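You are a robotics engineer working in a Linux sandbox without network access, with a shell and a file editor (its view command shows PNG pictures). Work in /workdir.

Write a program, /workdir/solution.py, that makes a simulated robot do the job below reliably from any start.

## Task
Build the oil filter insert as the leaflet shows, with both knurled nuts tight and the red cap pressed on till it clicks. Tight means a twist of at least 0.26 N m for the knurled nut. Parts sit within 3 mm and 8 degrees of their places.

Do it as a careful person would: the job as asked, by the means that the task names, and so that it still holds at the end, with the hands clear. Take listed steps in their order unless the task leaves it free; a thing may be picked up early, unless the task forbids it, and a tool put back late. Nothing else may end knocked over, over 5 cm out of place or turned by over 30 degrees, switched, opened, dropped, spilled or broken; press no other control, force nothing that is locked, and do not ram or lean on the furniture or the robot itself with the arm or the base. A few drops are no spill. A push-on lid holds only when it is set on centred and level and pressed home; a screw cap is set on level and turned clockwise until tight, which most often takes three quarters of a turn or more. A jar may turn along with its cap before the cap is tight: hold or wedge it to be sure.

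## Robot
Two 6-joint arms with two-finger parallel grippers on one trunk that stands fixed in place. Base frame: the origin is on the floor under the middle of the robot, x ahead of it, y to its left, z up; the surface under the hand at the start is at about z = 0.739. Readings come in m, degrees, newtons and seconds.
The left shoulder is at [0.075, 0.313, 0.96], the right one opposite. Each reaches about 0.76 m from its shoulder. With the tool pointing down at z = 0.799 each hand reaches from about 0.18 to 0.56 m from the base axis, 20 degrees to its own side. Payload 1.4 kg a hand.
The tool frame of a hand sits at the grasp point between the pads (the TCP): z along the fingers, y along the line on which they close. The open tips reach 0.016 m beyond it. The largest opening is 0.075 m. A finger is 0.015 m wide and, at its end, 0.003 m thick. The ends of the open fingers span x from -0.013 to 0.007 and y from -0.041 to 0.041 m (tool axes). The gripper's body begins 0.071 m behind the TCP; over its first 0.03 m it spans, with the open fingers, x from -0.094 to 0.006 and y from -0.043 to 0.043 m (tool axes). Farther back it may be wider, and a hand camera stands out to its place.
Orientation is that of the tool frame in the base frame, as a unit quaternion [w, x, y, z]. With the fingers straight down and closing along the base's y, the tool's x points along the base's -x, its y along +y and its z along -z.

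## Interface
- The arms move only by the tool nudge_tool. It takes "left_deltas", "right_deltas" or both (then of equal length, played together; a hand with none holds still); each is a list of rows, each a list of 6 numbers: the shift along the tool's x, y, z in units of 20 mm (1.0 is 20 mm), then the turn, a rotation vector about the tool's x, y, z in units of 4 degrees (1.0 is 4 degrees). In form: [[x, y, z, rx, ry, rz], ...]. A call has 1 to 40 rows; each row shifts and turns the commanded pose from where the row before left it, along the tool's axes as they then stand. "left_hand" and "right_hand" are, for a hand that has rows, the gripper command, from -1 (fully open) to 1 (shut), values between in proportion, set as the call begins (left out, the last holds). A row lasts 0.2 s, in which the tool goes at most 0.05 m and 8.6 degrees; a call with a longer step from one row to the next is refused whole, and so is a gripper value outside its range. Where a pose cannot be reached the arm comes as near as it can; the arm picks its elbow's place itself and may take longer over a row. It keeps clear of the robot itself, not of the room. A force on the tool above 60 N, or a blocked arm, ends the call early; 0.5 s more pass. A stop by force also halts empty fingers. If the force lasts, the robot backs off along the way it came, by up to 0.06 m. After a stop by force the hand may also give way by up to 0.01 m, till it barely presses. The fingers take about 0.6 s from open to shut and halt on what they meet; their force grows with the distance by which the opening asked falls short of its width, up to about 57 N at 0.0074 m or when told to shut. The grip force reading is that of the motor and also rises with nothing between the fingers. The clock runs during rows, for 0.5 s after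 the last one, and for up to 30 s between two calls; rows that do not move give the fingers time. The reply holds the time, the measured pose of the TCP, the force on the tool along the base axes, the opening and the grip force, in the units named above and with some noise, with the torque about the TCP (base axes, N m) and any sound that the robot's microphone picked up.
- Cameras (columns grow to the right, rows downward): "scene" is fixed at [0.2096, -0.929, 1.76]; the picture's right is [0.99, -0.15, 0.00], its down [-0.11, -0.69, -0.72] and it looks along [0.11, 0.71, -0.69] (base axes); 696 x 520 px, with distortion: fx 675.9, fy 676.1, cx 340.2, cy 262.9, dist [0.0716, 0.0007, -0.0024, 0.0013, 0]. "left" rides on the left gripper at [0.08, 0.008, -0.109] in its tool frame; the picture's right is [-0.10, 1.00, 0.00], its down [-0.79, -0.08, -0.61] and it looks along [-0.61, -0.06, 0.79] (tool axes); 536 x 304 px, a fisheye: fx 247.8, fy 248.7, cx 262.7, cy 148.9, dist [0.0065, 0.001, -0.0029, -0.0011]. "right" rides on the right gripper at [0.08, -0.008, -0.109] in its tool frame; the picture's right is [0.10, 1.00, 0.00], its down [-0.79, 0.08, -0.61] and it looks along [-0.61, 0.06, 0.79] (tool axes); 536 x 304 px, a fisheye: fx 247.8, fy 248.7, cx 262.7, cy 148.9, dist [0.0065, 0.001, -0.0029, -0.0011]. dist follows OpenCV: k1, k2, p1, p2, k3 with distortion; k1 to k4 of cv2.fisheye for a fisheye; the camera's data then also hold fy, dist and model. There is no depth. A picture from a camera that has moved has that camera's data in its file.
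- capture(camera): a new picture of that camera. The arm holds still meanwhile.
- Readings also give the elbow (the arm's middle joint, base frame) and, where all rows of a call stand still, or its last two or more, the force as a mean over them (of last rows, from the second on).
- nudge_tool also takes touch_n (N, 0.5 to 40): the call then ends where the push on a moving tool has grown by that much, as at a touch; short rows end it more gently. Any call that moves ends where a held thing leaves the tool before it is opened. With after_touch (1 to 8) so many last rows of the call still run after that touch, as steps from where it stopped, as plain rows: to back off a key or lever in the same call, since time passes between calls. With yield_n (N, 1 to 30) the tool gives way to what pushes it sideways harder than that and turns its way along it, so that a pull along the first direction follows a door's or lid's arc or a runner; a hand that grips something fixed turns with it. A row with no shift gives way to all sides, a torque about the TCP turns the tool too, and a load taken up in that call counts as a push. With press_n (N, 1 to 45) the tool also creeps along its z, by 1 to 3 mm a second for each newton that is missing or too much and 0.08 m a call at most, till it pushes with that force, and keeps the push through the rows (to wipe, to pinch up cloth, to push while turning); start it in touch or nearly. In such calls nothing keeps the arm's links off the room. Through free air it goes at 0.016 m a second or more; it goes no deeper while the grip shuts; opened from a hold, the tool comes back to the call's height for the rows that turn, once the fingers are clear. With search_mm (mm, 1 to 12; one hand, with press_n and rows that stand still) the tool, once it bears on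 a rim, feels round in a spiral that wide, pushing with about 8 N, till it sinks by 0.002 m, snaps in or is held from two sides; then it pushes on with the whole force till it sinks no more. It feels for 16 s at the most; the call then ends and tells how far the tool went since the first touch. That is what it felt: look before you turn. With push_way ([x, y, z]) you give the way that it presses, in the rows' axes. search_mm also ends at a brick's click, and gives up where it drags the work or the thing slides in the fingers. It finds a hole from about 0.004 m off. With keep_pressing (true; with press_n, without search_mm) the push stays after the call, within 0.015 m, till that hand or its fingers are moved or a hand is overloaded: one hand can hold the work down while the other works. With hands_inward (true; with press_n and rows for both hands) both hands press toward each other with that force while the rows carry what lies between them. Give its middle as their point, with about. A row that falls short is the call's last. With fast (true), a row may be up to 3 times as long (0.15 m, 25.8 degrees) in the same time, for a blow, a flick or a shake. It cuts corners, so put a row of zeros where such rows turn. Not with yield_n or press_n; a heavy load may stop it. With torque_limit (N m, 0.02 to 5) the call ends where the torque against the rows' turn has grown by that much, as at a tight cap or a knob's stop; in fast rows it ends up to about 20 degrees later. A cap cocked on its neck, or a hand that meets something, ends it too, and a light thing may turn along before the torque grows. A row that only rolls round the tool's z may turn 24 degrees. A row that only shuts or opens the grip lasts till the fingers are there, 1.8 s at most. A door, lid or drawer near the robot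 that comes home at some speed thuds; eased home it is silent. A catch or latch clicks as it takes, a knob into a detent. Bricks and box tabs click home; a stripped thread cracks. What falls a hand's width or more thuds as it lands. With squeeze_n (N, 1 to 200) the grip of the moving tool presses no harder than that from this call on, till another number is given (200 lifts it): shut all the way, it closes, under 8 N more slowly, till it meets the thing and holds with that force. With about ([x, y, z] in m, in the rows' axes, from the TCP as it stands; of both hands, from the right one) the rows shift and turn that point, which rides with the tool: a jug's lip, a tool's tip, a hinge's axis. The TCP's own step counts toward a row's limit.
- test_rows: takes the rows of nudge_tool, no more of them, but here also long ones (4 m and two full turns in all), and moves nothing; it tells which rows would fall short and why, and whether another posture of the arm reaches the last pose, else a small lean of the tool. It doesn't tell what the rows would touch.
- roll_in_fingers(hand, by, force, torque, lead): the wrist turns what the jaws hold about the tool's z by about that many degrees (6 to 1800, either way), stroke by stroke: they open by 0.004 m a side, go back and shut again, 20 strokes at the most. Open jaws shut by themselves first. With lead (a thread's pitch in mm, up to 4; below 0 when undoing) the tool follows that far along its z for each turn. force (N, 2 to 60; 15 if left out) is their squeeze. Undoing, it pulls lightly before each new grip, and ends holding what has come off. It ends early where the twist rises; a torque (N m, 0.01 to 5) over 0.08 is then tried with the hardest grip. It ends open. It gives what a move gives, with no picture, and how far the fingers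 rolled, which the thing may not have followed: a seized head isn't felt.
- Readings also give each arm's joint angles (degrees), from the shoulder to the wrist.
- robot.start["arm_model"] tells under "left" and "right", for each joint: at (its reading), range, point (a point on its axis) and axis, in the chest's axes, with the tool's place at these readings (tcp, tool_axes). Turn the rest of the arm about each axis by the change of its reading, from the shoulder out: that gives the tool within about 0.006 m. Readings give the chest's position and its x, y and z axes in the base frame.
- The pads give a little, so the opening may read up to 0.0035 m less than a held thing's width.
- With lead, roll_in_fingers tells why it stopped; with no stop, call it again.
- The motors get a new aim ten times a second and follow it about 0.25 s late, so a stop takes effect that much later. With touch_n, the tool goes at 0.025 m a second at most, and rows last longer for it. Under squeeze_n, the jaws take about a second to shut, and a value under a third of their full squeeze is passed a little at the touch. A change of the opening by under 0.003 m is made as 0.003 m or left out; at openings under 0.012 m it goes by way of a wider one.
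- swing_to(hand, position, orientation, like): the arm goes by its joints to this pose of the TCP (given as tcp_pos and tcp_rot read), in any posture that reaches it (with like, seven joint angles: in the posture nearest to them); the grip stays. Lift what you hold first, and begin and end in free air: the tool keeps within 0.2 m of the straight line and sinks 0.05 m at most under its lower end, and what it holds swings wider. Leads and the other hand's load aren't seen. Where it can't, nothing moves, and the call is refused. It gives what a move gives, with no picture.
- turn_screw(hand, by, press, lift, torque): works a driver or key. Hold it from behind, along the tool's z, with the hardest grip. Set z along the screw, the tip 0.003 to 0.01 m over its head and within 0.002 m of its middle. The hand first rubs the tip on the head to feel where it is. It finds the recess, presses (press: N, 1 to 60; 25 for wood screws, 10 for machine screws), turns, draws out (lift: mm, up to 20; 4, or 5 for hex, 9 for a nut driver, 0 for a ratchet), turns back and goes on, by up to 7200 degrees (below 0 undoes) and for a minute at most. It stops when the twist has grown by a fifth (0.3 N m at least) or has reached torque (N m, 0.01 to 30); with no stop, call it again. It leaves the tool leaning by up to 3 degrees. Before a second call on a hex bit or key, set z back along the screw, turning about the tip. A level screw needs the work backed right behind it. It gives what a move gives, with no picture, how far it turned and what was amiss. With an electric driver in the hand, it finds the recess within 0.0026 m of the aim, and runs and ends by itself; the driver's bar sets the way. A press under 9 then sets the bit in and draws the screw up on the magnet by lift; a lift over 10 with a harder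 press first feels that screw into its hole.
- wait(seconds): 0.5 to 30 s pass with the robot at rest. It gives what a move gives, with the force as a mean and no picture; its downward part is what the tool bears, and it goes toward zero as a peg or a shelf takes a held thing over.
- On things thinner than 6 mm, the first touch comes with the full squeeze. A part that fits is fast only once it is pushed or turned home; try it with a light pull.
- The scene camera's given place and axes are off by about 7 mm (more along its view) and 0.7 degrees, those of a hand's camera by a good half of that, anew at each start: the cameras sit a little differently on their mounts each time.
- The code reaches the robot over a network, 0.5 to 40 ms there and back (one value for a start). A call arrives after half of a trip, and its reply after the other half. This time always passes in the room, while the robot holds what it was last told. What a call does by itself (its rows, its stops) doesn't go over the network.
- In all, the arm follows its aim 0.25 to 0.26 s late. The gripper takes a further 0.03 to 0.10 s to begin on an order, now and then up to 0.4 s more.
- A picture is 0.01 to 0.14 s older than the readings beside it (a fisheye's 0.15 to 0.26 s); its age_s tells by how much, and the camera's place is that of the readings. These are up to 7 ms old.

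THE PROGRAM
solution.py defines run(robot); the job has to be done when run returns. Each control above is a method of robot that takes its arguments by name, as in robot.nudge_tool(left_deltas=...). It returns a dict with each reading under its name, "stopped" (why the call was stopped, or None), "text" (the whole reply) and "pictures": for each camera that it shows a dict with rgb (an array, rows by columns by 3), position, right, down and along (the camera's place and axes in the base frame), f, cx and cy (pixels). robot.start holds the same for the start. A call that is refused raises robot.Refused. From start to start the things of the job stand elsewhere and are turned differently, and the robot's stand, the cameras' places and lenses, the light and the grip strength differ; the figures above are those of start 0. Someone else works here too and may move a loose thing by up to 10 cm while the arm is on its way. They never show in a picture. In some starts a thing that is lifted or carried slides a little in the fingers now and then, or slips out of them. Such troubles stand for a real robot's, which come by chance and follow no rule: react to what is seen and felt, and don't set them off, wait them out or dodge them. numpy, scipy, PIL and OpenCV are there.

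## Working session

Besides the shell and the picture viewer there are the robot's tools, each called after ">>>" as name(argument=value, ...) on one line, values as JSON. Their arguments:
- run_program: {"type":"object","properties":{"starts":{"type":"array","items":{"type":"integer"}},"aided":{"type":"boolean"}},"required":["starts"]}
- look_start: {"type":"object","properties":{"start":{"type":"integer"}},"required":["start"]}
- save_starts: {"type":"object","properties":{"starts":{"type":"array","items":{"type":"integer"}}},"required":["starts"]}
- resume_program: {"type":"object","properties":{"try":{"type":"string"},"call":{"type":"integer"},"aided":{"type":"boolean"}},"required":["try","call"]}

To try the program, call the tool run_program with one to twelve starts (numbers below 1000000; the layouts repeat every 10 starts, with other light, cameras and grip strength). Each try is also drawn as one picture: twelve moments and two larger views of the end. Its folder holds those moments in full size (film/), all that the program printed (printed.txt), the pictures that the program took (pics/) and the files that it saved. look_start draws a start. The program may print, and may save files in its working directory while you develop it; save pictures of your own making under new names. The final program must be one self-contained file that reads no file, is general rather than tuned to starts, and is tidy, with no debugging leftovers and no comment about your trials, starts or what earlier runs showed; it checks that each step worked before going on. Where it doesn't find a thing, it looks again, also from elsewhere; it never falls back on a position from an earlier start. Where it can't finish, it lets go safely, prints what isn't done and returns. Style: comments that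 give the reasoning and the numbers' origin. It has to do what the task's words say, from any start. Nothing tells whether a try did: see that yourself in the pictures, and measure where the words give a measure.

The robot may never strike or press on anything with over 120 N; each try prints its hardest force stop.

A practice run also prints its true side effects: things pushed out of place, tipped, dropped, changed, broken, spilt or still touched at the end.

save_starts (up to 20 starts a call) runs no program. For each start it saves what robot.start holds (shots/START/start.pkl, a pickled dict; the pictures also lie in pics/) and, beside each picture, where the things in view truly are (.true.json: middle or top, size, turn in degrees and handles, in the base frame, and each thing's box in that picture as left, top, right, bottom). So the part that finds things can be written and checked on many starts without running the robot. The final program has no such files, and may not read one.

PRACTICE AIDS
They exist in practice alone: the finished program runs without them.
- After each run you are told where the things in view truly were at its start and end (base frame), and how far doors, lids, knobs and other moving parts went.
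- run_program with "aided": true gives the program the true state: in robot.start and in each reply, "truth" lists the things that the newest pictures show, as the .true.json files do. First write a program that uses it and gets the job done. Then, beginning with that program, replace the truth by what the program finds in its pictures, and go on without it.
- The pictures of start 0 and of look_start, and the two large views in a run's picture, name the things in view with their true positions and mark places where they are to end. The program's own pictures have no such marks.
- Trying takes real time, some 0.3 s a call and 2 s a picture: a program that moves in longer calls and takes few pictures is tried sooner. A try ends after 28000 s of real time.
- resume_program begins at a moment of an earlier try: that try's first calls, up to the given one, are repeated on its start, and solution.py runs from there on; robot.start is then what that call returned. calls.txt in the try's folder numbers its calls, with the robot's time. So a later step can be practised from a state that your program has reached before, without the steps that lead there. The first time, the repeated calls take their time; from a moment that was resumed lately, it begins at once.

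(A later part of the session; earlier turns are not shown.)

```bash
cd /workdir; cat src/a_basics.py src/b_vision.py
```

```text
"""Builds the oil filter insert: bush, shaft, 8 candles, 2 tubes, top plate, 2 nuts, gear, cap.

The arms' readings are several degrees off, so each arm first calibrates itself on the drilled
base, which is bolted to the bench. All later work is done in the base's frame, here "the world":
origin on the bench under the middle of the base, y along the line of the two tie rods, z up.
Parts are found and measured by laying their known outlines on the edges in the pictures.
The base is too far off for a hand that points straight down, so every grasp leans; a small
planner chooses the hand, its lean and its heading for reach and clearance.
Lengths are in metres and angles in radians, unless a name or a comment says otherwise.
"""
import itertools

import cv2
import numpy as np
from scipy.ndimage import gaussian_filter1d, maximum_filter
from scipy.spatial import ConvexHull
from scipy.spatial.transform import Rotation

MM = 1e-3
DEG = np.pi / 180
EX, EY, EZ = np.eye(3)
norm = np.linalg.norm


class Trouble(Exception):
    """A step did not work out."""


# ---------------------------------------------------------------- geometry
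# A pose is a 4 x 4 matrix; most helpers also take stacks of them.

def unit(v):
    return v / (norm(v, axis=-1, keepdims=True) + 1e-12)


def turn(axis, angle):
    """Rotation matrices about coordinate axis 0, 1 or 2."""
    angle = np.asarray(angle, float)
    i, j = (axis + 1) % 3, (axis + 2) % 3
    R = np.zeros(angle.shape + (3, 3))
    R[..., axis, axis] = 1
    R[..., i, i] = R[..., j, j] = np.cos(angle)
    R[..., j, i] = np.sin(angle)
    R[..., i, j] = -np.sin(angle)
    return R


def rot_exp(v):
    return cv2.Rodrigues(np.array(v, float))[0]


def rot_log(R):
    return Rotation.from_matrix(R).as_rotvec()


def pose(p=(0, 0, 0), R=np.eye(3)):
    p, R = np.asarray(p, float), np.asarray(R, float)
    T = np.zeros(np.broadcast_shapes(p.shape[:-1], R.shape[:-2]) + (4, 4))
    T[..., :3, :3], T[..., :3, 3], T[..., 3, 3] = R, p, 1
    return T


def inv(T):
    R = np.swapaxes(T[..., :3, :3], -1, -2)
    return pose(-(R @ T[..., :3, 3:])[..., 0], R)


def apply(T, P):
    """Points P (n x 3) carried by each pose of T."""
    return np.asarray(P, float) @ np.swapaxes(T[..., :3, :3], -1, -2) + T[..., None, :3, 3]


def point(T, p):
    return T[..., :3, :3] @ np.asarray(p, float) + T[..., :3, 3]


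def shifted(T, d):
    return pose(T[..., :3, 3] + d, T[..., :3, :3])


def moved(T, d):
    """T shifted by d[:3] and turned about its own origin by the rotation vector d[3:]."""
    return pose(T[:3, 3] + d[:3], rot_exp(d[3:]) @ T[:3, :3])


def offset(A, B):
    """The d for which moved(B, d) is A."""
    return np.r_[A[:3, 3] - B[:3, 3], rot_log(A[:3, :3] @ B[:3, :3].T)]


def upright(p, yaw=0.0):
    return pose(p, turn(2, yaw))


def yaw_of(T):
    return np.arctan2(T[..., 1, 0], T[..., 0, 0])


def lean_of(T):
    return np.arccos(np.clip(T[..., 2, 2], -1, 1))


def wrap(angle, period=2 * np.pi):
    return (angle + period / 2) % period - period / 2


def ring(radius, count, z=0.0, phase=0.0):
    a = phase + np.arange(count) * 2 * np.pi / count
    return np.c_[radius * np.cos(a), radius * np.sin(a), np.full(count, z)]


def grid(*axes):
    return np.stack(np.meshgrid(*axes, indexing="ij"), -1).reshape(-1, len(axes))


def attitude(heading, lean):
    """Tool axes with a level closing line and the fingers leaning from down toward heading."""
    return turn(2, heading) @ turn(1, np.pi - np.asarray(lean))


# ---------------------------------------------------------------- arm kinematics
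# Link lengths and joint ranges are those of robot.start["arm_model"], with the right arm's
# signs. Poses here are relative to the point where the first axis meets the shoulder's level.

SHOULDER, UPPER_ARM, WRIST = 0.02, 0.264, 0.074
FOREARM, TOOL = np.array([-0.06, 0, 0.245]), np.array([0.044, 0, 0.1663])
JOINT_LOW = np.array([-148, -88, 2, -88, 2, -118]) * DEG
JOINT_HIGH = np.array([148, 118, 175, 88, 178, 118]) * DEG
STRETCHED = 22 * DEG  # the elbow is straight at 14 degrees; keep away from that


def chain(q):
    """The tool's pose, and a point on each joint's axis and its direction."""
    R1 = turn(2, q[..., 0])
    R2 = R1 @ turn(1, q[..., 1])
    R3 = R2 @ turn(1, q[..., 2])
    R4 = R3 @ turn(1, q[..., 3])
    R = R4 @ turn(0, q[..., 4] - np.pi / 2) @ turn(2, q[..., 5])
    shoulder = R1[..., 0] * SHOULDER
    elbow = shoulder + R2[..., 2] * UPPER_ARM
    wrist = elbow + R3 @ FOREARM
    hub = wrist + R4[..., 2] * WRIST
    points = np.stack([0 * hub, shoulder, elbow, wrist, hub, hub], -2)
    axes = np.stack([R1[..., 2], R1[..., 1], R1[..., 1], R1[..., 1], R4[..., 0], R[..., 2]], -2)
    return pose(hub + R @ TOOL, R), points, axes


def joints_for(T):
    """Joint angles with the elbow up; a pose out of reach gives a straight elbow."""
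    hub = T[..., :3, 3] - T[..., :3, :3] @ TOOL
    q1 = np.arctan2(hub[..., 1], hub[..., 0])
    M = turn(2, -q1) @ T[..., :3, :3]
    pitch = np.arctan2(M[..., 0, 2], M[..., 2, 2]) % (2 * np.pi)
    q5 = np.arccos(np.clip(M[..., 1, 2], -1, 1))
    N = turn(0, np.pi / 2 - q5) @ turn(1, -pitch) @ M
    x = np.hypot(hub[..., 0], hub[..., 1]) - SHOULDER - WRIST * np.sin(pitch)
    z = hub[..., 2] - WRIST * np.cos(pitch)
    a, b = UPPER_ARM, norm(FOREARM)
    bend = np.arccos(np.clip((x * x + z * z - a * a - b * b) / (2 * a * b), -1, 1))
    q2 = np.arctan2(x, z) - np.arctan2(b * np.sin(bend), a + b * np.cos(bend))
    q3 = bend + np.arctan2(-FOREARM[0], FOREARM[2])
    return np.stack([q1, q2, q3, pitch - q2 - q3, q5, np.arctan2(N[..., 1, 0], N[..., 0, 0])], -1)


def joint_room(q):
    """How far the joint that is nearest to its end still is from it."""
    room = np.minimum(q - JOINT_LOW, JOINT_HIGH - q).min(-1)
    return np.minimum(room, (q[..., 2] - STRETCHED) / 3)


def motion_per_joint(points, axes, at):
    """6 x 6: shift of the point at, and turn, for a unit turn of each joint."""
    return np.c_[np.cross(axes, at - points), axes].T


def sag_levers(q):
    """For the three pitch joints: how far out from each the weight behind it hangs."""
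    T, points, axes = chain(q)
    weight = points[..., 4, :] + 0.06 * T[..., :3, 2]
    levers = np.cross(axes[..., 1:4, :], weight[..., None, :] - points[..., 1:4, :])
    return -levers[..., 2]


# ---------------------------------------------------------------- pictures

def sample(image, uv):
    """Bilinear reading of an image at any array of pixel positions."""
    flat = uv.reshape(-1, 2).astype(np.float32)
    rows = np.zeros((-(-max(len(flat), 1) // 512) * 512, 2), np.float32)
    rows[:len(flat)] = flat
    out = cv2.remap(image, rows.reshape(-1, 512, 2), None, cv2.INTER_LINEAR,
                    borderMode=cv2.BORDER_REPLICATE)
    return out.reshape((-1,) + image.shape[2:])[:len(flat)].reshape(uv.shape[:-1] + image.shape[2:])


def given_pose(picture):
    U, _, V = np.linalg.svd(np.array([picture["right"], picture["down"], picture["along"]]).T)
    return pose(picture["position"], U @ V)


class View:
    """A picture with its camera's pose T, and the convex pieces of the hand that block it."""

    def __init__(self, picture, T, blockers=()):
        self.T, self.blockers = T, blockers
        self.fisheye = picture["model"] == "fisheye"
        self.focus = np.array([picture["f"], picture["fy"]])
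        self.middle = np.array([picture["cx"], picture["cy"]])
        self.dist = np.array(picture["dist"])
        # Blur spreads light, not grey values: only in linear light does an edge stay in place.
        self.light = (np.asarray(picture["rgb"], np.float32) / 255) ** np.float32(2.2)
        self.size = np.array(self.light.shape[1::-1])
        self._slopes = None

    @property
    def eye(self):
        return self.T[:3, 3]

    def pixels(self, P):
        X = (P - self.eye) @ self.T[:3, :3]
        k = self.dist
        if self.fisheye:
            r = np.hypot(X[..., 0], X[..., 1]) + 1e-12
            t = np.arctan2(r, X[..., 2])
            s = np.minimum(t * t, 2.0)
            xy = X[..., :2] * (t * (1 + s * (k[0] + s * (k[1] + s * (k[2] + s * k[3])))) / r)[..., None]
        else:
            x, y = np.moveaxis(X[..., :2] / np.maximum(X[..., 2:], 1e-3), -1, 0)
            s = np.minimum(x * x + y * y, 1.0)
            grow = 1 + s * (k[0] + s * (k[1] + s * k[4]))
            xy = np.stack([x * grow + 2 * k[2] * x * y + k[3] * (s + 2 * x * x),
                           y * grow + k[2] * (s + 2 * y * y) + 2 * k[3] * x * y], -1)
        return xy * self.focus + self.middle

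    def pixel_rates(self, P):
        """Pixels of the points, and how they move per metre (n x 2 x 3)."""
        uv = self.pixels(P)
        return uv, np.stack([(self.pixels(P + 1e-5 * e) - uv) * 1e5 for e in np.eye(3)], -1)

    def framed(self, uv, border=2.0):
        inside = ((uv > border) & (uv < self.size - 1 - border)).all(-1)
        if self.fisheye:  # its corners are black
            inside &= norm(uv - self.size / 2, axis=-1) < self.size[0] / 2 - border
        return inside

    def slopes(self):
        """Relative change of each colour per pixel, across and down (rows x columns x 3 x 2)."""
        if self._slopes is None:
            soft = cv2.GaussianBlur(self.light, (0, 0), 0.8)
            level = cv2.GaussianBlur(self.light, (0, 0), 1.5) + DARKNESS
            self._slopes = [cv2.Sobel(soft, -1, *d, scale=1 / 8) / level for d in ((1, 0), (0, 1))]
        return self._slopes

    def sees(self, P, columns=()):
        """Which points are in the picture and not behind the hand or one of the columns."""
        free = self.framed(self.pixels(P))
        way = self.eye - P
        for planes in self.blockers:
            planes = planes @ inv(self.T)
            start, rate = P @ planes[:, :3].T + planes[:, 3], way @ planes[:, :3].T
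            cut = -start / np.where(abs(rate) < 1e-9, 1e-9, rate)
            enter = np.where(rate <= -1e-9, cut, 0).max(1, initial=0)
            free &= enter >= np.where(rate > -1e-9, cut, 1).min(1, initial=1)
        if len(columns):
            free &= ~pierces(P, way, np.asarray(columns)).any(1)
        return free


DARKNESS = 0.012  # linear light below which a picture is mostly grain


def pierces(P, way, columns):
    """Whether the stretch from P to P + way runs through each column (foot, axis, height, radius)."""
    foot, axis, height, radius = columns[:, :3], columns[:, 3:6], columns[:, 6], columns[:, 7]
    rel = P[:, None] - foot
    z, dz = (rel * axis).sum(-1), way @ axis.T
    dz = np.where(abs(dz) < 1e-9, 1e-9, dz)
    a = (way * way).sum(-1)[:, None] - dz * dz + 1e-12
    b = (rel * way[:, None]).sum(-1) - z * dz
    square = b * b - a * ((rel * rel).sum(-1) - z * z - radius ** 2)
    root = np.sqrt(np.maximum(square, 0))
    enter = np.maximum(np.maximum((-b - root) / a, np.minimum(-z / dz, (height - z) / dz)), 0)
    leave = np.minimum(np.minimum((-b + root) / a, np.maximum(-z / dz, (height - z) / dz)), 1)
    return (square > 0) & (enter < leave)


# An outline is an array with a row for each point on an edge: its place (3), the edge's
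# direction (3), the direction out of the thing (3), and whether it is brighter outside (1),
# darker (-1) or may be either (0).

def circle_edge(radius, z, centre=(0, 0), brighter=0, pitch=2 * MM):
    out = ring(1.0, int(np.clip(2 * np.pi * radius / pitch, 12, 90)))
    return np.c_[out * radius + [*centre, z], np.cross(EZ, out), out, np.full(len(out), brighter)]


def line_edge(a, b, out, brighter=0, pitch=2.5 * MM):
    a, b = np.asarray(a, float), np.asarray(b, float)
    count = int(np.clip(norm(b - a) / pitch, 2, 30))
    t = (np.arange(count)[:, None] + 0.5) / count
    return np.c_[a + t * (b - a), np.tile(np.r_[unit(b - a), out, brighter], (count, 1))]


def carried(T, outline):
    R = T[:3, :3].T
    return np.c_[apply(T, outline[:, :3]), outline[:, 3:6] @ R, outline[:, 6:9] @ R, outline[:, 9]]


def across(view, outline):
    """Pixels of an outline, its outward normals in the picture, and the pixels' rates."""
    uv, rates = view.pixel_rates(outline[:, :3])
    along = unit((rates @ outline[:, 3:6, None])[..., 0])
    normal = np.c_[-along[:, 1], along[:, 0]]
    outward = ((rates @ outline[:, 6:9, None])[..., 0] * normal).sum(1)
    return uv, normal * np.where(outward < 0, -1, 1)[:, None], rates


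def find_edges(view, outline, window):
    """How many pixels outside of each outline point the picture's edge lies, how surely (0 to 1),
    and how many pixels the point moves that way per metre."""
    uv, normal, rates = across(view, outline)
    steps = np.arange(-window - 3, window + 3.01, 0.5)
    line = uv[:, None] + normal[:, None] * steps[:, None]
    beside = (normal[:, ::-1] * [1, -1])[:, None] * 0.8
    profile = sum(sample(view.light, line + k * beside) for k in (-1, 0, 1)) / 3
    level = profile.mean(1, keepdims=True)
    level = (level + level.mean(2, keepdims=True)) / 2 + DARKNESS
    slope = 2 * gaussian_filter1d(profile / level, 1.5, axis=1, order=1)
    size = np.sqrt((slope ** 2).mean(2))
    peak = (size[:, 1:-1] > size[:, :-2]) & (size[:, 1:-1] >= size[:, 2:])
    peak &= (slope.mean(2)[:, 1:-1] * outline[:, 9:] >= 0) & (abs(steps[1:-1]) <= window)
    # A step of a tenth in brightness gives 0.04 a pixel, which is just above grain and wood figure.
    sure = size[:, 1:-1] ** 2 / (size[:, 1:-1] ** 2 + 0.05 ** 2) * peak
    best = (sure * size[:, 1:-1] ** 0.5 * np.exp(-(steps[1:-1] / window) ** 2)).argmax(1)
    row = np.arange(len(uv))
    a, b, c = (size[row, best + k] for k in range(3))
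    found = steps[best + 1] + 0.25 * np.clip((a - c) / np.minimum(a - 2 * b + c, -1e-9), -2, 2)
    return found, sure[row, best], (normal[:, :, None] * rates).sum(1)


def edge_strength(view, uv, normal, brighter):
    """0 to 1: how clear an edge with this normal the picture has at each pixel position."""
    gx, gy = (sample(s, uv) for s in view.slopes())
    nx, ny = normal[..., :1].astype(np.float32), normal[..., 1:].astype(np.float32)
    slope, cross = gx * nx + gy * ny, gy * nx - gx * ny
    size = np.maximum((slope ** 2 - 2 * cross ** 2).mean(-1), 0)
    return size / (size + 0.07 ** 2) * (slope.mean(-1) * brighter >= 0) * view.framed(uv)


def best_shift(views, outline_of, T, shifts):
    """T moved by the one of the shifts at which its outline meets the most edges."""
    total, count = np.zeros(len(shifts)), 0
    for view in views:
        outline = outline_of(view, T)
        outline = outline[::len(outline) // 120 + 1]
        if len(outline):
            _, normal, _ = across(view, outline)
            uv = view.pixels(outline[:, :3] + shifts[:, None])
            total += edge_strength(view, uv, normal, outline[:, 9]).sum(1)
            count += len(outline)
    return shifted(T, shifts[total.argmax()]), total.max() / max(count, 1)


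class Fit:
    """Lays an outline on the edges in the views, starting at the pose start.

    outline_of(view, T) gives the visible outline; prior is the inverse covariance (6 x 6) of the
    pose about expected. Afterwards T is the pose, support the share of the outline that has an
    edge within a pixel, and H and g are the normal equations of the pictures alone at T.
    """
    PIXEL = 0.45  # neighbouring points err together, so this is about twice their scatter

    def __init__(self, views, outline_of, expected, prior, start=None, windows=(5, 3, 2, 1.5, 1.5)):
        self.T = expected if start is None else start
        self.H, self.g, self.support, self.count = np.zeros((6, 6)), np.zeros(6), 0.0, 0
        for window in windows:
            rows = []
            for view in views:
                outline = outline_of(view, self.T)
                if len(outline):
                    found, sure, rate = find_edges(view, outline, window)
                    rows.append(np.c_[found, sure, rate, np.cross(outline[:, :3] - self.T[:3, 3], rate)])
            if not rows:
                return
            rows = np.vstack(rows)
            found, sure, J = rows[:, 0], rows[:, 1], rows[:, 2:]
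            pull, step = prior @ offset(expected, self.T), np.zeros(6)
            for scale in np.linspace(0.8, 0.4, 5) * window:
                weight = sure / (1 + ((found - J @ step) / scale) ** 2) ** 2 / self.PIXEL ** 2
                self.H = J.T @ (J * weight[:, None])
                step = np.linalg.solve(self.H + prior, J.T @ (weight * found) + pull)
            self.T = moved(self.T, step)
            left = found - J @ step
            self.g = J.T @ (weight * left)
            self.count, self.support = len(left), float((sure * (abs(left) < 1)).mean())
        self.spread = np.sqrt(np.diag(np.linalg.inv(self.H + prior)))


def belief(shift, tilt, R=np.eye(3)):
    """Inverse covariance of a pose from its spreads along and about the axes R."""
    P = np.zeros((6, 6))
    P[:3, :3] = R / np.broadcast_to(shift, 3) ** 2 @ R.T
    P[3:, 3:] = R / np.broadcast_to(tilt, 3) ** 2 @ R.T
    return P


class Shape:
    """A thing that is round about its z axis, measured in mm from its lowest point.

    sections are (from z, to z, radius there, radius here), circles are (z, radius) of the rims and
    colour borders that show, bores are (z, radius) of dark holes; more is any further outline.
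    """

    def __init__(self, name, sections, circles=(), bores=(), more=(), sides=None):
        self.name = name
        self.sections = np.array(sections, float) * MM
        self.sides = self.sections if sides is None else self.sections[list(sides)]
        self.height, self.radius = self.sections[:, 1].max(), self.sections[:, 2:].max()
        edges = [circle_edge(r * MM, z * MM) for z, r in circles]
        edges += [circle_edge(r * MM, z * MM, brighter=1) for z, r in bores]
        self.edges = np.vstack(edges + list(more) + [np.zeros((0, 10))])

    def columns(self, T, grow=0.0):
        low, high, radius = self.sections[:, 0], self.sections[:, 1], self.sections[:, 2:]
        radius = radius.max(1) if grow >= 0 else radius.min(1)
        return np.c_[T[:3, 3] + np.outer(low - grow, T[:3, 2]), np.tile(T[:3, 2], (len(low), 1)),
                     high - low + 2 * grow, radius + grow]

    def outline(self, view, T, others=()):
        """The edges that show in the view with the thing at T among other columns."""
        eye = point(inv(T), view.eye)
        far, bearing = np.hypot(eye[0], eye[1]) + 1e-9, np.arctan2(eye[1], eye[0])
        edges = [self.edges]
        for low, high, r0, r1 in self.sides:
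            grazing = (r0 + (eye[2] - low) * (r1 - r0) / (high - low)) / far
            for side in (-1, 1) if abs(grazing) < 0.9 else ():
                out = turn(2, bearing + side * np.arccos(grazing))[:, 0]
                edges.append(line_edge(out * r0 + EZ * low, out * r1 + EZ * high, out))
        outline = carried(T, np.vstack(edges))
        hiding = np.vstack([self.columns(T, -0.15 * MM), np.reshape(others, (-1, 8))])
        return outline[view.sees(outline[:, :3], hiding)]
```

```bash
cd /workdir; cat src/c_parts.py src/d_hand.py dev/build.sh dev/devbot.py dev/kin.py dev/fing.py
```

```text
# ---------------------------------------------------------------- the kit
DISC_TOP = 40 * MM
PITCH_RADIUS = 60 * MM
STATIONS = ring(PITCH_RADIUS, 10, phase=np.pi / 2)[:, :2]
ROD_PLACES, SOCKETS = STATIONS[[0, 5]], STATIONS[[1, 2, 3, 4, 6, 7, 8, 9]]
BASE = Shape("base", [(6, 40, 78, 78)], circles=[(40, 78)], bores=[(40, 12.3)], sides=[],
             more=[circle_edge(8.3 * MM, DISC_TOP, s, 1) for s in SOCKETS])
ROD = Shape("rod", [(0, 120, 4, 4)])

# ---------------------------------------------------------------- the hand
# Tool frame, mm. The spans are those of the robot's description; the fingers' taper, the
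# camera's stalk and the motor were measured in pictures of one hand taken by the other.

OPEN = 75 * MM
FINGER = np.array([  # corners of one finger: x, thickness from the pad outward, z
    [7, 0, 16], [-3, 0, 16], [7, 2, 16], [-3, 2, 16], [7, 6, -14], [7, 23, -56], [7, 23, -71],
    [7, 3, -71], [-90, 3, -71], [-90, 23, -71], [-90, 3, -60], [-90, 23, -60]]) * MM
BODY = grid([-94, 7], [-43, 43], [-71, -125]) * MM
FINGER_EDGES = np.array([  # the two edges of a finger that stand against the background
    [[7, 2.2, 12], [7, 5.6, -12]], [[7, 7.0, -17], [7, 14.5, -38]], [[-8, 0, 9], [-55, 1.5, -40]]]) * MM


def hand_blockers(width, camera):
    """Fingers and body as convex pieces (rows of plane equations) in the camera's frame."""
    pieces = [(FINGER + EY * width / 2) * [1, side, 1] for side in (-1, 1)] + [BODY]
    planes = [ConvexHull(apply(inv(camera), corners)).equations for corners in pieces]
    return [np.unique(p.round(6), axis=0) - [0, 0, 0, 0.5 * MM] for p in planes]


def finger_outline(width):
    edges = []
    for side in (-1, 1):
        for (a, b), out in zip(FINGER_EDGES, (1, 1, -1)):
            a, b = ((p + EY * width / 2) * [1, side, 1] for p in (a, b))
            edges.append(line_edge(a, b, EY * side * out, 1, 1.5 * MM))
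    return np.vstack(edges)

#!/bin/bash
# usage: build.sh [dev main]
cd /workdir; cat src/*.py > dev/lib.py; cp dev/lib.py solution.py
[ -n "$1" ] && cat dev/$1 >> solution.py
python3 -m py_compile solution.py && wc -l solution.py
from kin import *
import pickle
class Dev:
    def __init__(s,robot):
        s.r=robot;s.last=robot.start;s.log=[]
        s.cmd={h:s.pose(h) for h in SIDE}
    def pose(s,h): return np.array(s.last[h+'_tcp_pos']),q2R(s.last[h+'_tcp_rot'])
    def q(s,h): return canon(h,s.last[h+'_joint angles'])
    def rows(s,start,poses):
        p0,R0=start;out=[]
        for p,R in poses:
            out.append([float(v) for v in np.r_[R0.T@(p-p0)/.02,deg(logR(R0.T@R))/4]]);p0,R0=p,R
        return out
    def send(s,h,poses,**k):
        for i in range(0,len(poses),40):
            s.last=s.r.nudge_tool(**{h+'_deltas':s.rows(s.cmd[h],poses[i:i+40])},**k);s.cmd[h]=poses[i:i+40][-1]
        p,R=s.pose(h)
        print(h,'cmd',np.round(s.cmd[h][0],4),'err mm',np.round((p-s.cmd[h][0])*1e3,1),'deg',np.round(deg(logR(R@s.cmd[h][1].T)),2),'q',np.round(deg(s.q(h)),1),'F',s.last[h+'_ft_force'],s.last[h+'_ft_torque'],'w',s.last[h+'_width'],s.last['stopped'])
        return s.last
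    def joint(s,h,p,R,still=2,**k):
        q1=ik(h,np.array(p,float),R);assert ok(q1),(p,None if q1 is None else deg(q1))
        q0=ik(h,*s.cmd[h]);n=1
        while True:
            ps=[fk(h,q0+(q1-q0)*i/n) for i in range(n+1)]
            if all(np.linalg.norm(a[0]-b[0])<.035 and np.linalg.norm(logR(a[1].T@b[1]))<rad(7) for a,b in zip(ps,ps[1:])):break
            n+=1
        return s.send(h,ps[1:]+[ps[-1]]*still,**k)
    def line(s,h,p,R=None,step=.02,still=2,**k):
        p0,R0=s.cmd[h];p=np.array(p,float);R=R0 if R is None else R;v=logR(R0.T@R)
        n=int(max(1,np.ceil(np.linalg.norm(p-p0)/step),np.ceil(deg(np.linalg.norm(v))/5)))
        ps=[(p0+(p-p0)*i/n,R0@rotv(v*i/n)) for i in range(1,n+1)]
        assert all(ok(ik(h,*x)) for x in ps)
        return s.send(h,ps+[ps[-1]]*still,**k)
    def snap(s,c,tag=''):
        r=s.r.capture(camera=c);p=r['pictures'][c]
        s.log.append(dict(cam=c,pic=p,state={k:v for k,v in s.last.items() if k not in('pictures','truth','text')},truth=r.get('truth'),tag=tag,cmd=dict(s.cmd)));return p
    def save(s): pickle.dump(s.log,open('log.pkl','wb'))
import numpy as np, cv2
from scipy.spatial.transform import Rotation as Rot
def q2R(q): return Rot.from_quat([q[1],q[2],q[3],q[0]]).as_matrix()
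def R2q(R):
    q=Rot.from_matrix(R).as_quat(); return [q[3],q[0],q[1],q[2]]
def rotv(v): return Rot.from_rotvec(v).as_matrix()
def logR(R): return Rot.from_matrix(R).as_rotvec()
def Rz(a): c,s=np.cos(a),np.sin(a); return np.array([[c,-s,0],[s,c,0],[0,0,1.]])
def Ry(a): c,s=np.cos(a),np.sin(a); return np.array([[c,0,s],[0,1,0],[-s,0,c]])
def Rx(a): c,s=np.cos(a),np.sin(a); return np.array([[1,0,0],[0,c,-s],[0,s,c]])
DOWN=np.diag([-1.,1,-1])
rad=np.radians;deg=np.degrees
def toolR(az,tilt,roll=0):
    return Rz(rad(az))@Ry(-rad(tilt))@DOWN@Rz(rad(roll))
SIDE={'left':1,'right':-1}
LO=rad([-148,-88,2,-88,2,-118]);HI=rad([148,118,175,88,178,118])
def canon(h,ang):
    q=rad(np.array(ang,float)[[0,1,3,4,5,6]])
    if h=='left': q=np.array([-q[0],q[1],q[2],q[3],np.pi-q[4],-q[5]])
    return q
def fk(h,q,full=False):
    b=np.array([.06,.3*SIDE[h],.96]);R1=Rz(q[0]);s=b+R1@[.02,0,0]
    R2=R1@Ry(q[1]);e=s+R2@[0,0,.264];R3=R2@Ry(q[2]);w=e+R3@[-.06,0,.245]
    R4=R3@Ry(q[3]);c=w+R4@[0,0,.074];R5=R4@Rx(q[4]-np.pi/2);R=R5@Rz(q[5])
    p=c+R@[.044,0,.1663]
    if full: return p,R,np.array([b,s,e,w,c,c]),np.array([[0,0,1],R1[:,1],R1[:,1],R1[:,1],R4[:,0],R5[:,2]])
    return p,R
def ik(h,p,R):
    c=p-R@[.044,0,.1663]-np.array([.06,.3*SIDE[h],.96]);q1=np.arctan2(c[1],c[0]);M=Rz(-q1)@R
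    z=M[:,2];a=np.arctan2(z[0],z[2])%(2*np.pi);q5=np.pi/2-np.arcsin(np.clip(z[1],-1,1))
    N=(Ry(a)@Rx(q5-np.pi/2)).T@M;q6=np.arctan2(N[1,0],N[0,0])
    x=np.hypot(c[0],c[1])-.02-.074*np.sin(a);y=c[2]-.074*np.cos(a)
    L1,L2=.264,np.hypot(.06,.245);d=np.arctan2(.06,.245)
    cb=(x*x+y*y-L1*L1-L2*L2)/(2*L1*L2)
    if abs(cb)>1: return None
    b=np.arccos(cb);q2=np.arctan2(x,y)-np.arctan2(L2*np.sin(b),L1+L2*np.cos(b));q3=b+d
    return np.array([q1,q2,q3,a-q2-q3,q5,q6])
def ok(q,m=0): return q is not None and np.all(q>=LO+rad(m)) and np.all(q<=HI-rad(m))
def camR(p): return np.array([p['right'],p['down'],p['along']]).T
def projc(p,X):
    X=np.asarray(X,float)
    k=p['dist']
    if p['model']=='fisheye':
        r=np.hypot(X[...,0],X[...,1])+1e-12;t=np.arctan2(r,X[...,2]);t2=t*t
        s=t*(1+t2*(k[0]+t2*(k[1]+t2*(k[2]+t2*k[3]))))/r
        x,y=X[...,0]*s,X[...,1]*s
    else:
        a,b=X[...,0]/X[...,2],X[...,1]/X[...,2];r2=a*a+b*b;s=1+r2*(k[0]+r2*(k[1]+r2*k[4]))
        x=a*s+2*k[2]*a*b+k[3]*(r2+2*a*a);y=b*s+k[2]*(r2+2*b*b)+2*k[3]*a*b
    return np.stack([p['f']*x+p['cx'],p['fy']*y+p['cy']],-1)
def proj(p,P,pose=None):
    c,R=pose if pose is not None else (p['position'],camR(p))
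    return projc(p,(np.asarray(P,float)-c)@R)
def rays(p,uv):
    uv=np.asarray(uv,float);x=(uv[...,0]-p['cx'])/p['f'];y=(uv[...,1]-p['cy'])/p['fy'];k=p['dist']
    if p['model']=='fisheye':
        r=np.hypot(x,y)+1e-12;t=r.copy()
        for _ in range(8): t2=t*t;t=r/(1+t2*(k[0]+t2*(k[1]+t2*(k[2]+t2*k[3]))))
        return np.stack([x/r*np.sin(t),y/r*np.sin(t),np.cos(t)],-1)
    a,b=x.copy(),y.copy()
    for _ in range(8):
        r2=a*a+b*b;s=1+r2*(k[0]+r2*(k[1]+r2*k[4]))
        a,b=(x-2*k[2]*a*b-k[3]*(r2+2*a*a))/s,(y-k[2]*(r2+2*b*b)-2*k[3]*a*b)/s
    d=np.stack([a,b,np.ones_like(a)],-1);return d/np.linalg.norm(d,axis=-1,keepdims=True)
import os;os.environ['OMP_NUM_THREADS']='1'
import lib
from lib import *
import pickle
from mont import mont
np.set_printoptions(precision=2,suppress=True,linewidth=200)
def readT(d,h):
    q=d[h+'_tcp_rot'];return pose(d[h+'_tcp_pos'],Rotation.from_quat([*q[1:],q[0]]).as_matrix())
V=[]
for s in range(20):
    d=pickle.load(open(f'../shots/{s}/start.pkl','rb'))
    for h in('left','right'):
        p=d['pictures'][h];V.append((h,View(p,inv(readT(d,h))@given_pose(p)),d[h+'_width']))
for h in('left','right'):
    Ts=np.array([v.T for hh,v,w in V if hh==h]);print(h,Ts[:,:3,3].mean(0)*1e3,Ts[:,:3,3].std(0)*1e3,np.round(Rotation.from_matrix(Ts[:,:3,:3]).mean().as_rotvec(),4).tolist())
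sh=grid(np.arange(-14,15,1.),np.arange(-14,15,1.),np.arange(-12,13,3.))*MM
st={}
for it in range(6):
    A=np.zeros((6,6));b=np.zeros(6);res=[];D=[]
    for i,(h,v,w) in enumerate(V):
        o=lambda view,T:carried(T,finger_outline(w))
        if it==0: st[i]=best_shift([v],o,np.eye(4),sh@v.T[:3,:3].T)[0]
        C=shifted(np.eye(4),v.eye)
        f=Fit([v],lambda view,T:o(view,T@inv(C)),C,belief(5*MM,.4*DEG),start=st[i]@C);st[i]=f.T@inv(C)
        ol=o(v,st[i]);fo,su,rate=find_edges(v,ol,2.5);fo[su<.5]=np.nan;res.append(fo/abs(rate[:,1])*1e3);D.append(np.r_[offset(f.T,C)*[1e3,1e3,1e3,57,57,57],f.support])
    m=np.nanmedian(res,0);m=(m[:len(m)//2]+m[len(m)//2:])/2;a=0
    for k,(e,out) in enumerate(zip(lib.FINGER_EDGES,(1,1,-1))):
        n=len(line_edge(e[0],e[1],EY,1,1.5*MM));t=(np.arange(n)+.5)/n;c=np.polyfit(t,m[a:a+n],1)
        if it==5: print(m[a:a+n])
        a+=n;e[0,1]+=out*c[1]*MM;e[1,1]+=out*(c[0]+c[1])*MM
    print(lib.FINGER_EDGES.ravel()*1e3,'mean',np.mean(D,0),'sd',np.std(D,0))
print(np.array(D)[:8],f.spread*1e3,np.sort(np.array(D)[:,6]))
```

View /workdir/start0/pics/000_scene.png

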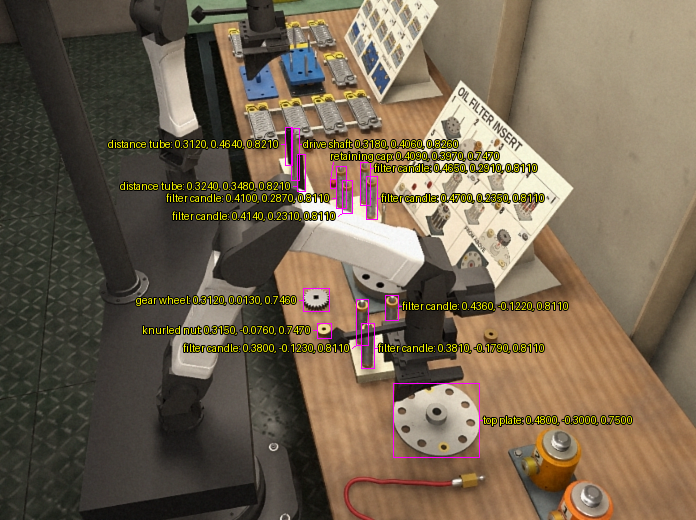

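```bash
cd /workdir; cat dev/bundle.py dev/fit3.py dev/mont.py; ls runs/005_start0 runs/005_start0/pics | head -80; ls shots/0 shots/0/pics; python3 -c "
import json
d=json.load(open('shots/0/pics/000_scene.true.json')) if __import__('os').path.exists('shots/0/pics/000_scene.true.json') else None
print(json.dumps(d)[:5000])"
```

```text
import os;os.environ['OMP_NUM_THREADS']='1'
from fit1 import *
from errfit import grav,qexact
np.set_printoptions(precision=2,suppress=True,linewidth=200)
G=np.array([.06,.008,.012,.078]);RB=Rz(rad(90))
def meas(pic,pose,w,gam):
    g=((pic['rgb'].astype(np.float32)/255)**gam).mean(2)*255
    P,N,K=model(G);u,nn,s,d=edges(pic,g,pose,P,N,w)
    d=np.where((K==9)[:,None],abs(d),d);i=np.clip(d.argmax(1),1,len(s)-2);k=np.arange(len(i))
    a,b,c=d[k,i-1],d[k,i],d[k,i+1];off=s[i]+.25*np.clip(.5*(a-c)/(a-2*b+c-1e-9),-1,1)
    good=(b>.3*np.median(b[K<9]))&(b>=a)&(b>=c)
    return u+nn*off[:,None],nn,good,K
def cam(p,k): return dict(p,f=p['f']*(1+k[0]),fy=p['fy']*(1+k[0]+k[1]),cx=p['cx']+k[2]*250,cy=p['cy']+k[3]*250)
def jac(f,x,e=1e-6):
    r=f(x);return r,np.stack([(f(x+e*v)-r)/e for v in np.eye(len(x))],1)
def quad(d,h,gam):
    """per picture: normal equations in (pose6, lens4, bias)"""
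    LL=[l for l in pickle.load(open(d+'/log.pkl','rb')) if l['tag']=='base' and l['cam']==h];D=[o for o in pickle.load(open(d+'/poses.pkl','rb')) if o['h']==h]
    P=model(G)[0];prev=None
    for l,o in zip(LL,D):
        c,R=RB.T@o['c'],RB.T@o['R'];u,n,g,K=meas(l['pic'],(c,R),2,gam)
        f=lambda x:(((proj(cam(l['pic'],x[6:10]),P,(c+x[:3],rotv(x[3:6])@R))-u)*n).sum(1)+x[10]*(K<9))[g]
        x=np.zeros(11)
        for it in range(6):
            r,J=jac(f,x);W=1/(1+(r/.3)**2)/.25**2;H=J.T@(J*W[:,None]);x=x-np.linalg.solve(H+np.diag([0]*6+[1e6]*4+[.1]),J.T@(W*r)+np.r_[[0]*6,1e6*x[6:10],0])
        r,J=jac(f,x);o.update(c0=c,R0=R,H=H,b=J.T@(W*r)-H@x)
        o['qq']=(canon(h,o['state'][h+'_joint angles'])+qexact(h,o['state']))/2;o['g']=grav(h,o['qq'])
        p,Rt=np.array(o['state'][h+'_tcp_pos']),q2R(o['state'][h+'_tcp_rot']);o['mc']=Rt.T@(o['nc']-p);o['mR']=Rt.T@o['nR']
        o['dir']=np.zeros(6) if prev is None else np.tanh((o['qq']-prev)/.01);prev=o['qq'];o['dq']=o['qq']-ik(h,*o['cmd'][h])
    return D
names=dict(B=4,lens=4,bias=1,off=6,cam=6,comp=6,bl=6,base=6,scale=6,dq=6,len=3,dir=6)
def solve(D,use,verbose,sq=.02):
    h=D[0]['h'];mc=np.mean([o['mc'] for o in D],0);mR=Rot.from_matrix([o['mR'] for o in D]).mean().as_matrix()
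    idx={};n=0
    for k in use: idx[k]=slice(n,n+names[k]);n+=names[k]
    def pred(x,o,e):
        g=lambda k:x[idx[k]] if k in use else np.zeros(names[k])
        q=o['qq']+e+g('off')+g('comp')*o['g']*.1+g('bl')*np.tanh(o['g']/.03)*.3+g('scale')*(o['qq']-rad([0,20,80,60,90,0]))+g('dq')*o['dq']*20+g('dir')*o['dir']
        p,R,P,A=fk(h,q,True);p=p+(np.diff(P[1:5],axis=0).T@g('len'))
        b=g('base');Rb=rotv(b[3:]);p=Rb@(p-P[0])+P[0]+b[:3];R=Rb@R
        c=p+R@(mc+g('cam')[:3]);Rc=R@rotv(g('cam')[3:])@mR;Rw=Rz(g('B')[3])@RB
        return np.r_[Rw.T@(c-o['B']-g('B')[:3])-o['c0'],logR(Rw.T@Rc@o['R0'].T),g('lens'),g('bias')*10]
    x=np.zeros(n)
    for it in range(3):
        A=np.eye(n)/.05**2;bb=A@x;chi=0;E=[]
        for o in D:
            y,J=jac(lambda z:pred(z[:n],o,z[n:]),np.r_[x,np.zeros(6)]);H=J.T@o['H']@J;b=J.T@(o['H']@y+o['b'])
            Hee=H[n:,n:]+np.eye(6)/rad(sq)**2;S=np.linalg.solve(Hee,H[n:,:n]);e=np.linalg.solve(Hee,b[n:])
            A+=H[:n,:n]-H[:n,n:]@S;bb=bb+b[:n]-H[:n,n:]@e;E.append(-e)
            chi+=y@o['H']@y+2*y@o['b']+o['b'][:6]@np.linalg.solve(o['H'][:6,:6],o['b'][:6])-b[n:]@e
        x=x-np.linalg.solve(A,bb)
    print(h,use[2:],'chi/pic %.1f'%(chi/len(D)),'e',deg(np.std(E,0)))
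    if verbose:
        for k in use:
            v=x[idx[k]];print('    ',k,np.r_[v[:3]*1e3,deg(v[3:])] if k in('cam','base','B','len') else v*[100,100,250,250] if k=='lens' else v*10 if k=='bias' else v*20 if k=='dq' else deg(v))
    return np.array(E)
if __name__=='__main__':
  for s in [0,1,3]:
   for h in SIDE:
    D=quad(f'../runs/005_start{s}',h,2.2);print(s,'mount',np.mean([o['mc'] for o in D],0)*1e3,D[0]['mR'][:,2])
    b=['B','bias','off','cam']
    for u in [[],['lens'],['lens','comp'],['lens','comp','base'],['lens','comp','bl'],['lens','comp','dq']]: solve(D,b+u,False,.05)
    solve(D,b+['lens','comp','dir'],s==1,.05)
from fit1 import *
from scipy.sparse import lil_matrix
G=np.array([.06,.008,.012,.078]);RB=Rz(rad(90))
for d in sys.argv[1:]:
  LL=[l for l in pickle.load(open(d+'/log.pkl','rb')) if l['tag']=='base'];D=pickle.load(open(d+'/poses.pkl','rb'))
  for h in SIDE:
    L=[l for l in LL if l['cam']==h][:30];poses=[(RB.T@o['c'],RB.T@o['R']) for o in D if o['h']==h]
    p0=L[0]['pic'];k=np.zeros(7)
    def cam(p,k): return dict(p,f=p['f']*(1+k[0]),fy=p['fy']*(1+k[0]+k[1]),cx=p['cx']+k[2]*250,cy=p['cy']+k[3]*250,dist=p['dist']+[k[4],0,0,0])
    for w in [2,1.5]:
        M=[measure(cam(l['pic'],k),ps,G,w) for l,ps in zip(L,poses)]
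        def f(x):
            P=model(G+[0,x[5],x[5],x[6]])[0]
            return np.concatenate([(((proj(cam(l['pic'],x[:5]),P,(c+x[7+6*i:10+6*i],rotv(x[10+6*i:13+6*i])@R))-m[0])*m[1]).sum(1))[m[2]] for i,(l,(c,R),m) in enumerate(zip(L,poses,M))])
        n=[m[2].sum() for m in M];S=lil_matrix((sum(n),7+6*len(L)));S[:,:7]=1;a=0
        for i,b in enumerate(n): S[a:a+b,7+6*i:13+6*i]=1;a+=b
        x=np.r_[k,np.zeros(6*len(L))];r0=f(x)
        from scipy.optimize._numdiff import approx_derivative,group_columns
        gr=group_columns(S)
        for it in range(8):
            r=f(x);J=approx_derivative(f,x,method='2-point',sparsity=(S,gr)).toarray();W=1/(1+(r/.3)**2)
            H=J.T@(J*W[:,None]);x=x-np.linalg.solve(H,J.T@(W*r))
        k=x[:7];poses=[(c+x[7+6*i:10+6*i],rotv(x[10+6*i:13+6*i])@R) for i,(c,R) in enumerate(poses)]
    print(d,h,'f%,asp%,cx,cy,k1,dr,dR',k*[100,100,250,250,1,1e3,1e3],'sd',np.sqrt(np.diag(np.linalg.inv(H)))[:5]*.2*[100,100,250,250,1],'med',np.median(abs(r0)),np.median(abs(r)))
    for o,(c,R) in zip([o for o in D if o['h']==h],poses): o['c']=RB@c;o['R']=RB@R
  pickle.dump(D,open(d+'/poses2.pkl','wb'))
import sys,cv2,numpy as np
def mont(ims,out,cols=3,s=1.0,labels=None):
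    ims=[cv2.resize(i,None,fx=s,fy=s,interpolation=cv2.INTER_CUBIC) for i in ims]
    H=max(i.shape[0] for i in ims);W=max(i.shape[1] for i in ims)
    ims=[cv2.copyMakeBorder(i,0,H-i.shape[0],0,W-i.shape[1],0) for i in ims]
    if labels:
        for i,l in zip(ims,labels): cv2.putText(i,str(l),(3,16),0,0.5,(0,255,255),1)
    while len(ims)%cols: ims.append(np.zeros_like(ims[0]))
    cv2.imwrite(out,np.vstack([np.hstack(ims[i:i+cols]) for i in range(0,len(ims),cols)]))
if __name__=='__main__':
    out,cols,s=sys.argv[1],int(sys.argv[2]),float(sys.argv[3]);f=sys.argv[4:]
    mont([cv2.imread(x) for x in f],out,cols,s,[x.split('/')[-1][:-4] for x in f])
runs/005_start0:
calls.txt
film
film.png
log.pkl
pics
poses.pkl
poses2.pkl
printed.txt
solution.py

runs/005_start0/pics:
000_left.json
000_left.png
000_right.json
000_right.png
000_scene.json
000_scene.png
005_scene.json
005_scene.png
009_left.json
009_left.png
012_left.json
012_left.png
015_left.json
015_left.png
017_left.json
017_left.png
019_left.json
019_left.png
022_left.json
022_left.png
024_left.json
024_left.png
027_left.json
027_left.png
029_left.json
029_left.png
031_left.json
031_left.png
034_left.json
034_left.png
036_left.json
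036_left.png
038_left.json
038_left.png
041_left.json
041_left.png
043_left.json
043_left.png
045_left.json
045_left.png
048_left.json
048_left.png
050_left.json
050_left.png
052_left.json
052_left.png
055_left.json
055_left.png
057_left.json
057_left.png
059_left.json
059_left.png
062_left.json
062_left.png
064_left.json
064_left.png
066_left.json
066_left.png
069_left.json
069_left.png
071_left.json
071_left.png
074_left.json
074_left.png
076_left.json
076_left.png
079_left.json
079_left.png
shots/0:
pics
start.pkl

shots/0/pics:
000_left.json
000_left.png
000_left.true.json
000_right.json
000_right.png
000_right.true.json
000_scene.json
000_scene.png
000_scene.true.json
{"time_s": 0.0, "things": [{"name": "filter candle", "centre": [0.41, 0.287, 0.811], "size": [0.022, 0.022, 0.127], "yaw": -86.0, "tilt": 0, "foot_top_z": [0.747, 0.874], "box": [336, 166, 346, 208]}, {"name": "filter candle", "centre": [0.465, 0.291, 0.811], "size": [0.022, 0.022, 0.127], "yaw": -86.0, "tilt": 0, "foot_top_z": [0.747, 0.874], "box": [360, 162, 370, 205]}, {"name": "filter candle", "centre": [0.414, 0.231, 0.811], "size": [0.022, 0.022, 0.127], "yaw": -86.0, "tilt": 0, "foot_top_z": [0.747, 0.874], "box": [342, 180, 352, 213]}, {"name": "filter candle", "centre": [0.47, 0.235, 0.811], "size": [0.022, 0.022, 0.127], "yaw": -86.0, "tilt": 0, "foot_top_z": [0.747, 0.874], "box": [366, 176, 377, 219]}, {"name": "filter candle", "centre": [0.38, -0.123, 0.811], "size": [0.022, 0.022, 0.127], "yaw": -89.0, "tilt": 0, "foot_top_z": [0.747, 0.874], "box": [356, 299, 368, 345]}, {"name": "filter candle", "centre": [0.436, -0.122, 0.811], "size": [0.022, 0.022, 0.127], "yaw": -89.0, "tilt": 0, "foot_top_z": [0.747, 0.874], "box": [385, 295, 398, 320]}, {"name": "filter candle", "centre": [0.381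, -0.179, 0.811], "size": [0.022, 0.022, 0.127], "yaw": -89.0, "tilt": 0, "foot_top_z": [0.747, 0.874], "box": [361, 323, 374, 368]}, {"name": "filter candle", "centre": [0.437, -0.178, 0.811], "size": [0.022, 0.022, 0.127], "yaw": -89.0, "tilt": 0, "foot_top_z": [0.747, 0.874]}, {"name": "distance tube", "centre": [0.312, 0.464, 0.821], "size": [0.016, 0.016, 0.1], "yaw": -84.0, "tilt": 0, "foot_top_z": [0.771, 0.872], "box": [285, 127, 292, 165]}, {"name": "distance tube", "centre": [0.324, 0.348, 0.821], "size": [0.016, 0.016, 0.1], "yaw": -84.0, "tilt": 0, "foot_top_z": [0.771, 0.872], "box": [297, 154, 305, 191]}, {"name": "bronze bush", "centre": [0.312, 0.239, 0.754], "size": [0.036, 0.036, 0.029], "yaw": -147.0, "tilt": 0, "foot_top_z": [0.739, 0.768]}, {"name": "drive shaft", "centre": [0.318, 0.406, 0.826], "size": [0.024, 0.024, 0.161], "yaw": -84.0, "tilt": 0, "foot_top_z": [0.745, 0.906], "box": [291, 128, 299, 180]}, {"name": "top plate", "centre": [0.48, -0.3, 0.75], "size": [0.15, 0.15, 0.022], "yaw": -93.0, "tilt": 0, "foot_top_z": [0.739, 0.761], "box": [393, 383, 479, 457]}, {"name": "gear wheel", "centre": [0.312, 0.013, 0.746], "size": [0.054, 0.054, 0.014], "yaw": 176.0, "tilt": 0, "foot_top_z": [0.739, 0.753], "box": [303, 288, 329, 311]}, {"name": "retaining cap", "centre": [0.409, 0.397, 0.747], "size": [0.018, 0.018, 0.015], "yaw": -70.0, "tilt": 0, "foot_top_z": [0.739, 0.754], "box": [330, 179, 336, 188]}, {"name": "knurled nut", "centre": [0.315, -0.076, 0.747], "size": [0.026, 0.026, 0.016], "yaw": -8.0, "tilt": 0, "foot_top_z": [0.739, 0.755], "box": [317, 323, 331, 338]}]}
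```

```bash
cd /workdir; ls runs/004_start0/pics/*.png | wc -l; ls runs/004_start0/pics/*.png | xargs -n1 basename | tr '\n' ' '; python3 dev/mont.py tmp/m.png 3 1.0 runs/005_start0/pics/{009,019,029,041,052,062,074}_left.png runs/005_start0/pics/005_scene.png; cat runs/005_start0/solution.py
```

```text
29
000_left.png 000_right.png 000_scene.png 002_scene.png 004_right.png 006_right.png 009_right.png 011_right.png 013_right.png 016_right.png 018_right.png 022_right.png 024_right.png 028_right.png 031_right.png 034_right.png 040_left.png 042_left.png 045_left.png 047_left.png 049_left.png 052_left.png 055_left.png 058_left.png 060_left.png 062_left.png 064_left.png 067_left.png 069_scene.png import sys; sys.path.insert(0,'/workdir/dev')
from devbot import *
def run(robot):
    d=Dev(robot)
    T={t['name']:t for t in robot.start['truth']}
    zt=T['top plate']['foot_top_z'][0]
    key=round(T['top plate']['centre'][0],2)
    B=np.array({.48:[.485,.04],.52:[.585,.015],.59:[.465,.17],.65:[.55,-.03]}[key]+[zt+.035])
    rng=np.random.default_rng(1)
    for h in SIDE:
        d.line(h,d.cmd[h][0]*[1,1,0]+[0,0,1.0]) if d.cmd[h][0][2]<.99 else 0
        d.joint(h,[.25,SIDE[h]*.45,1.03],toolR(SIDE[h]*30,10))
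    d.snap('scene')
    for h in SIDE:
        d.joint(h,[.33,SIDE[h]*.25,1.03],toolR(0,15))
        n=0
        while n<30:
            p=np.array([rng.uniform(.25,.58),SIDE[h]*rng.uniform(-.05,.4),rng.uniform(.95,1.05)])
            R=toolR(rng.uniform(-80,80),rng.uniform(-15,50),rng.uniform(-70,70))
            q=ik(h,p,R)
            if not ok(q,4) or q[2]<rad(25): continue
            c=p+R@[.08,0,-.109]
            if c[2]<.97 or (p+R@[-.094,0,-.071])[2]<.97: continue
            v=R.T@(B-c);a=deg(np.arctan2(-v[0],v[2]));b=deg(np.arcsin(v[1]/np.linalg.norm(v)));D=np.linalg.norm(v)
            if not(13<a<22 and abs(b)<42 and D<.42 and (c[2]-B[2])/D>.55): continue
            q0=ik(h,*d.cmd[h])
            if min(min(pp[2],(pp+RR@[.08,0,-.109])[2]-.02) for pp,RR in [fk(h,q0+(q-q0)*t) for t in np.linspace(0,1,10)])<.94: continue
            d.joint(h,p,R);d.snap(h,'base');n+=1
        d.joint(h,[.33,SIDE[h]*.25,1.03],toolR(0,15))
        d.joint(h,[.25,SIDE[h]*.45,1.03],toolR(SIDE[h]*30,10))
    if key==.48:
        d.joint('right',[.33,-.12,1.12],toolR(80,62))
        for az,t,p in [(0,30,[.39,.04,1.03]),(-45,35,[.33,.03,1.04]),(0,75,[.40,.04,1.06])]:
            d.joint('left',p,toolR(az,t));d.snap('right','grip');d.snap('scene','grip')
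        d.joint('left',[.39,.04,1.06],toolR(0,75,-90));d.snap('right','grip')
        d.joint('left',[.39,.04,1.06],toolR(0,75,-90),left_hand=1,still=5);d.snap('right','grip');d.snap('left','shut')
        d.joint('left',[.39,.04,1.06],toolR(0,75,90));d.snap('right','grip')
    d.log.append(dict(tag='B',B=B))
    d.save()
```

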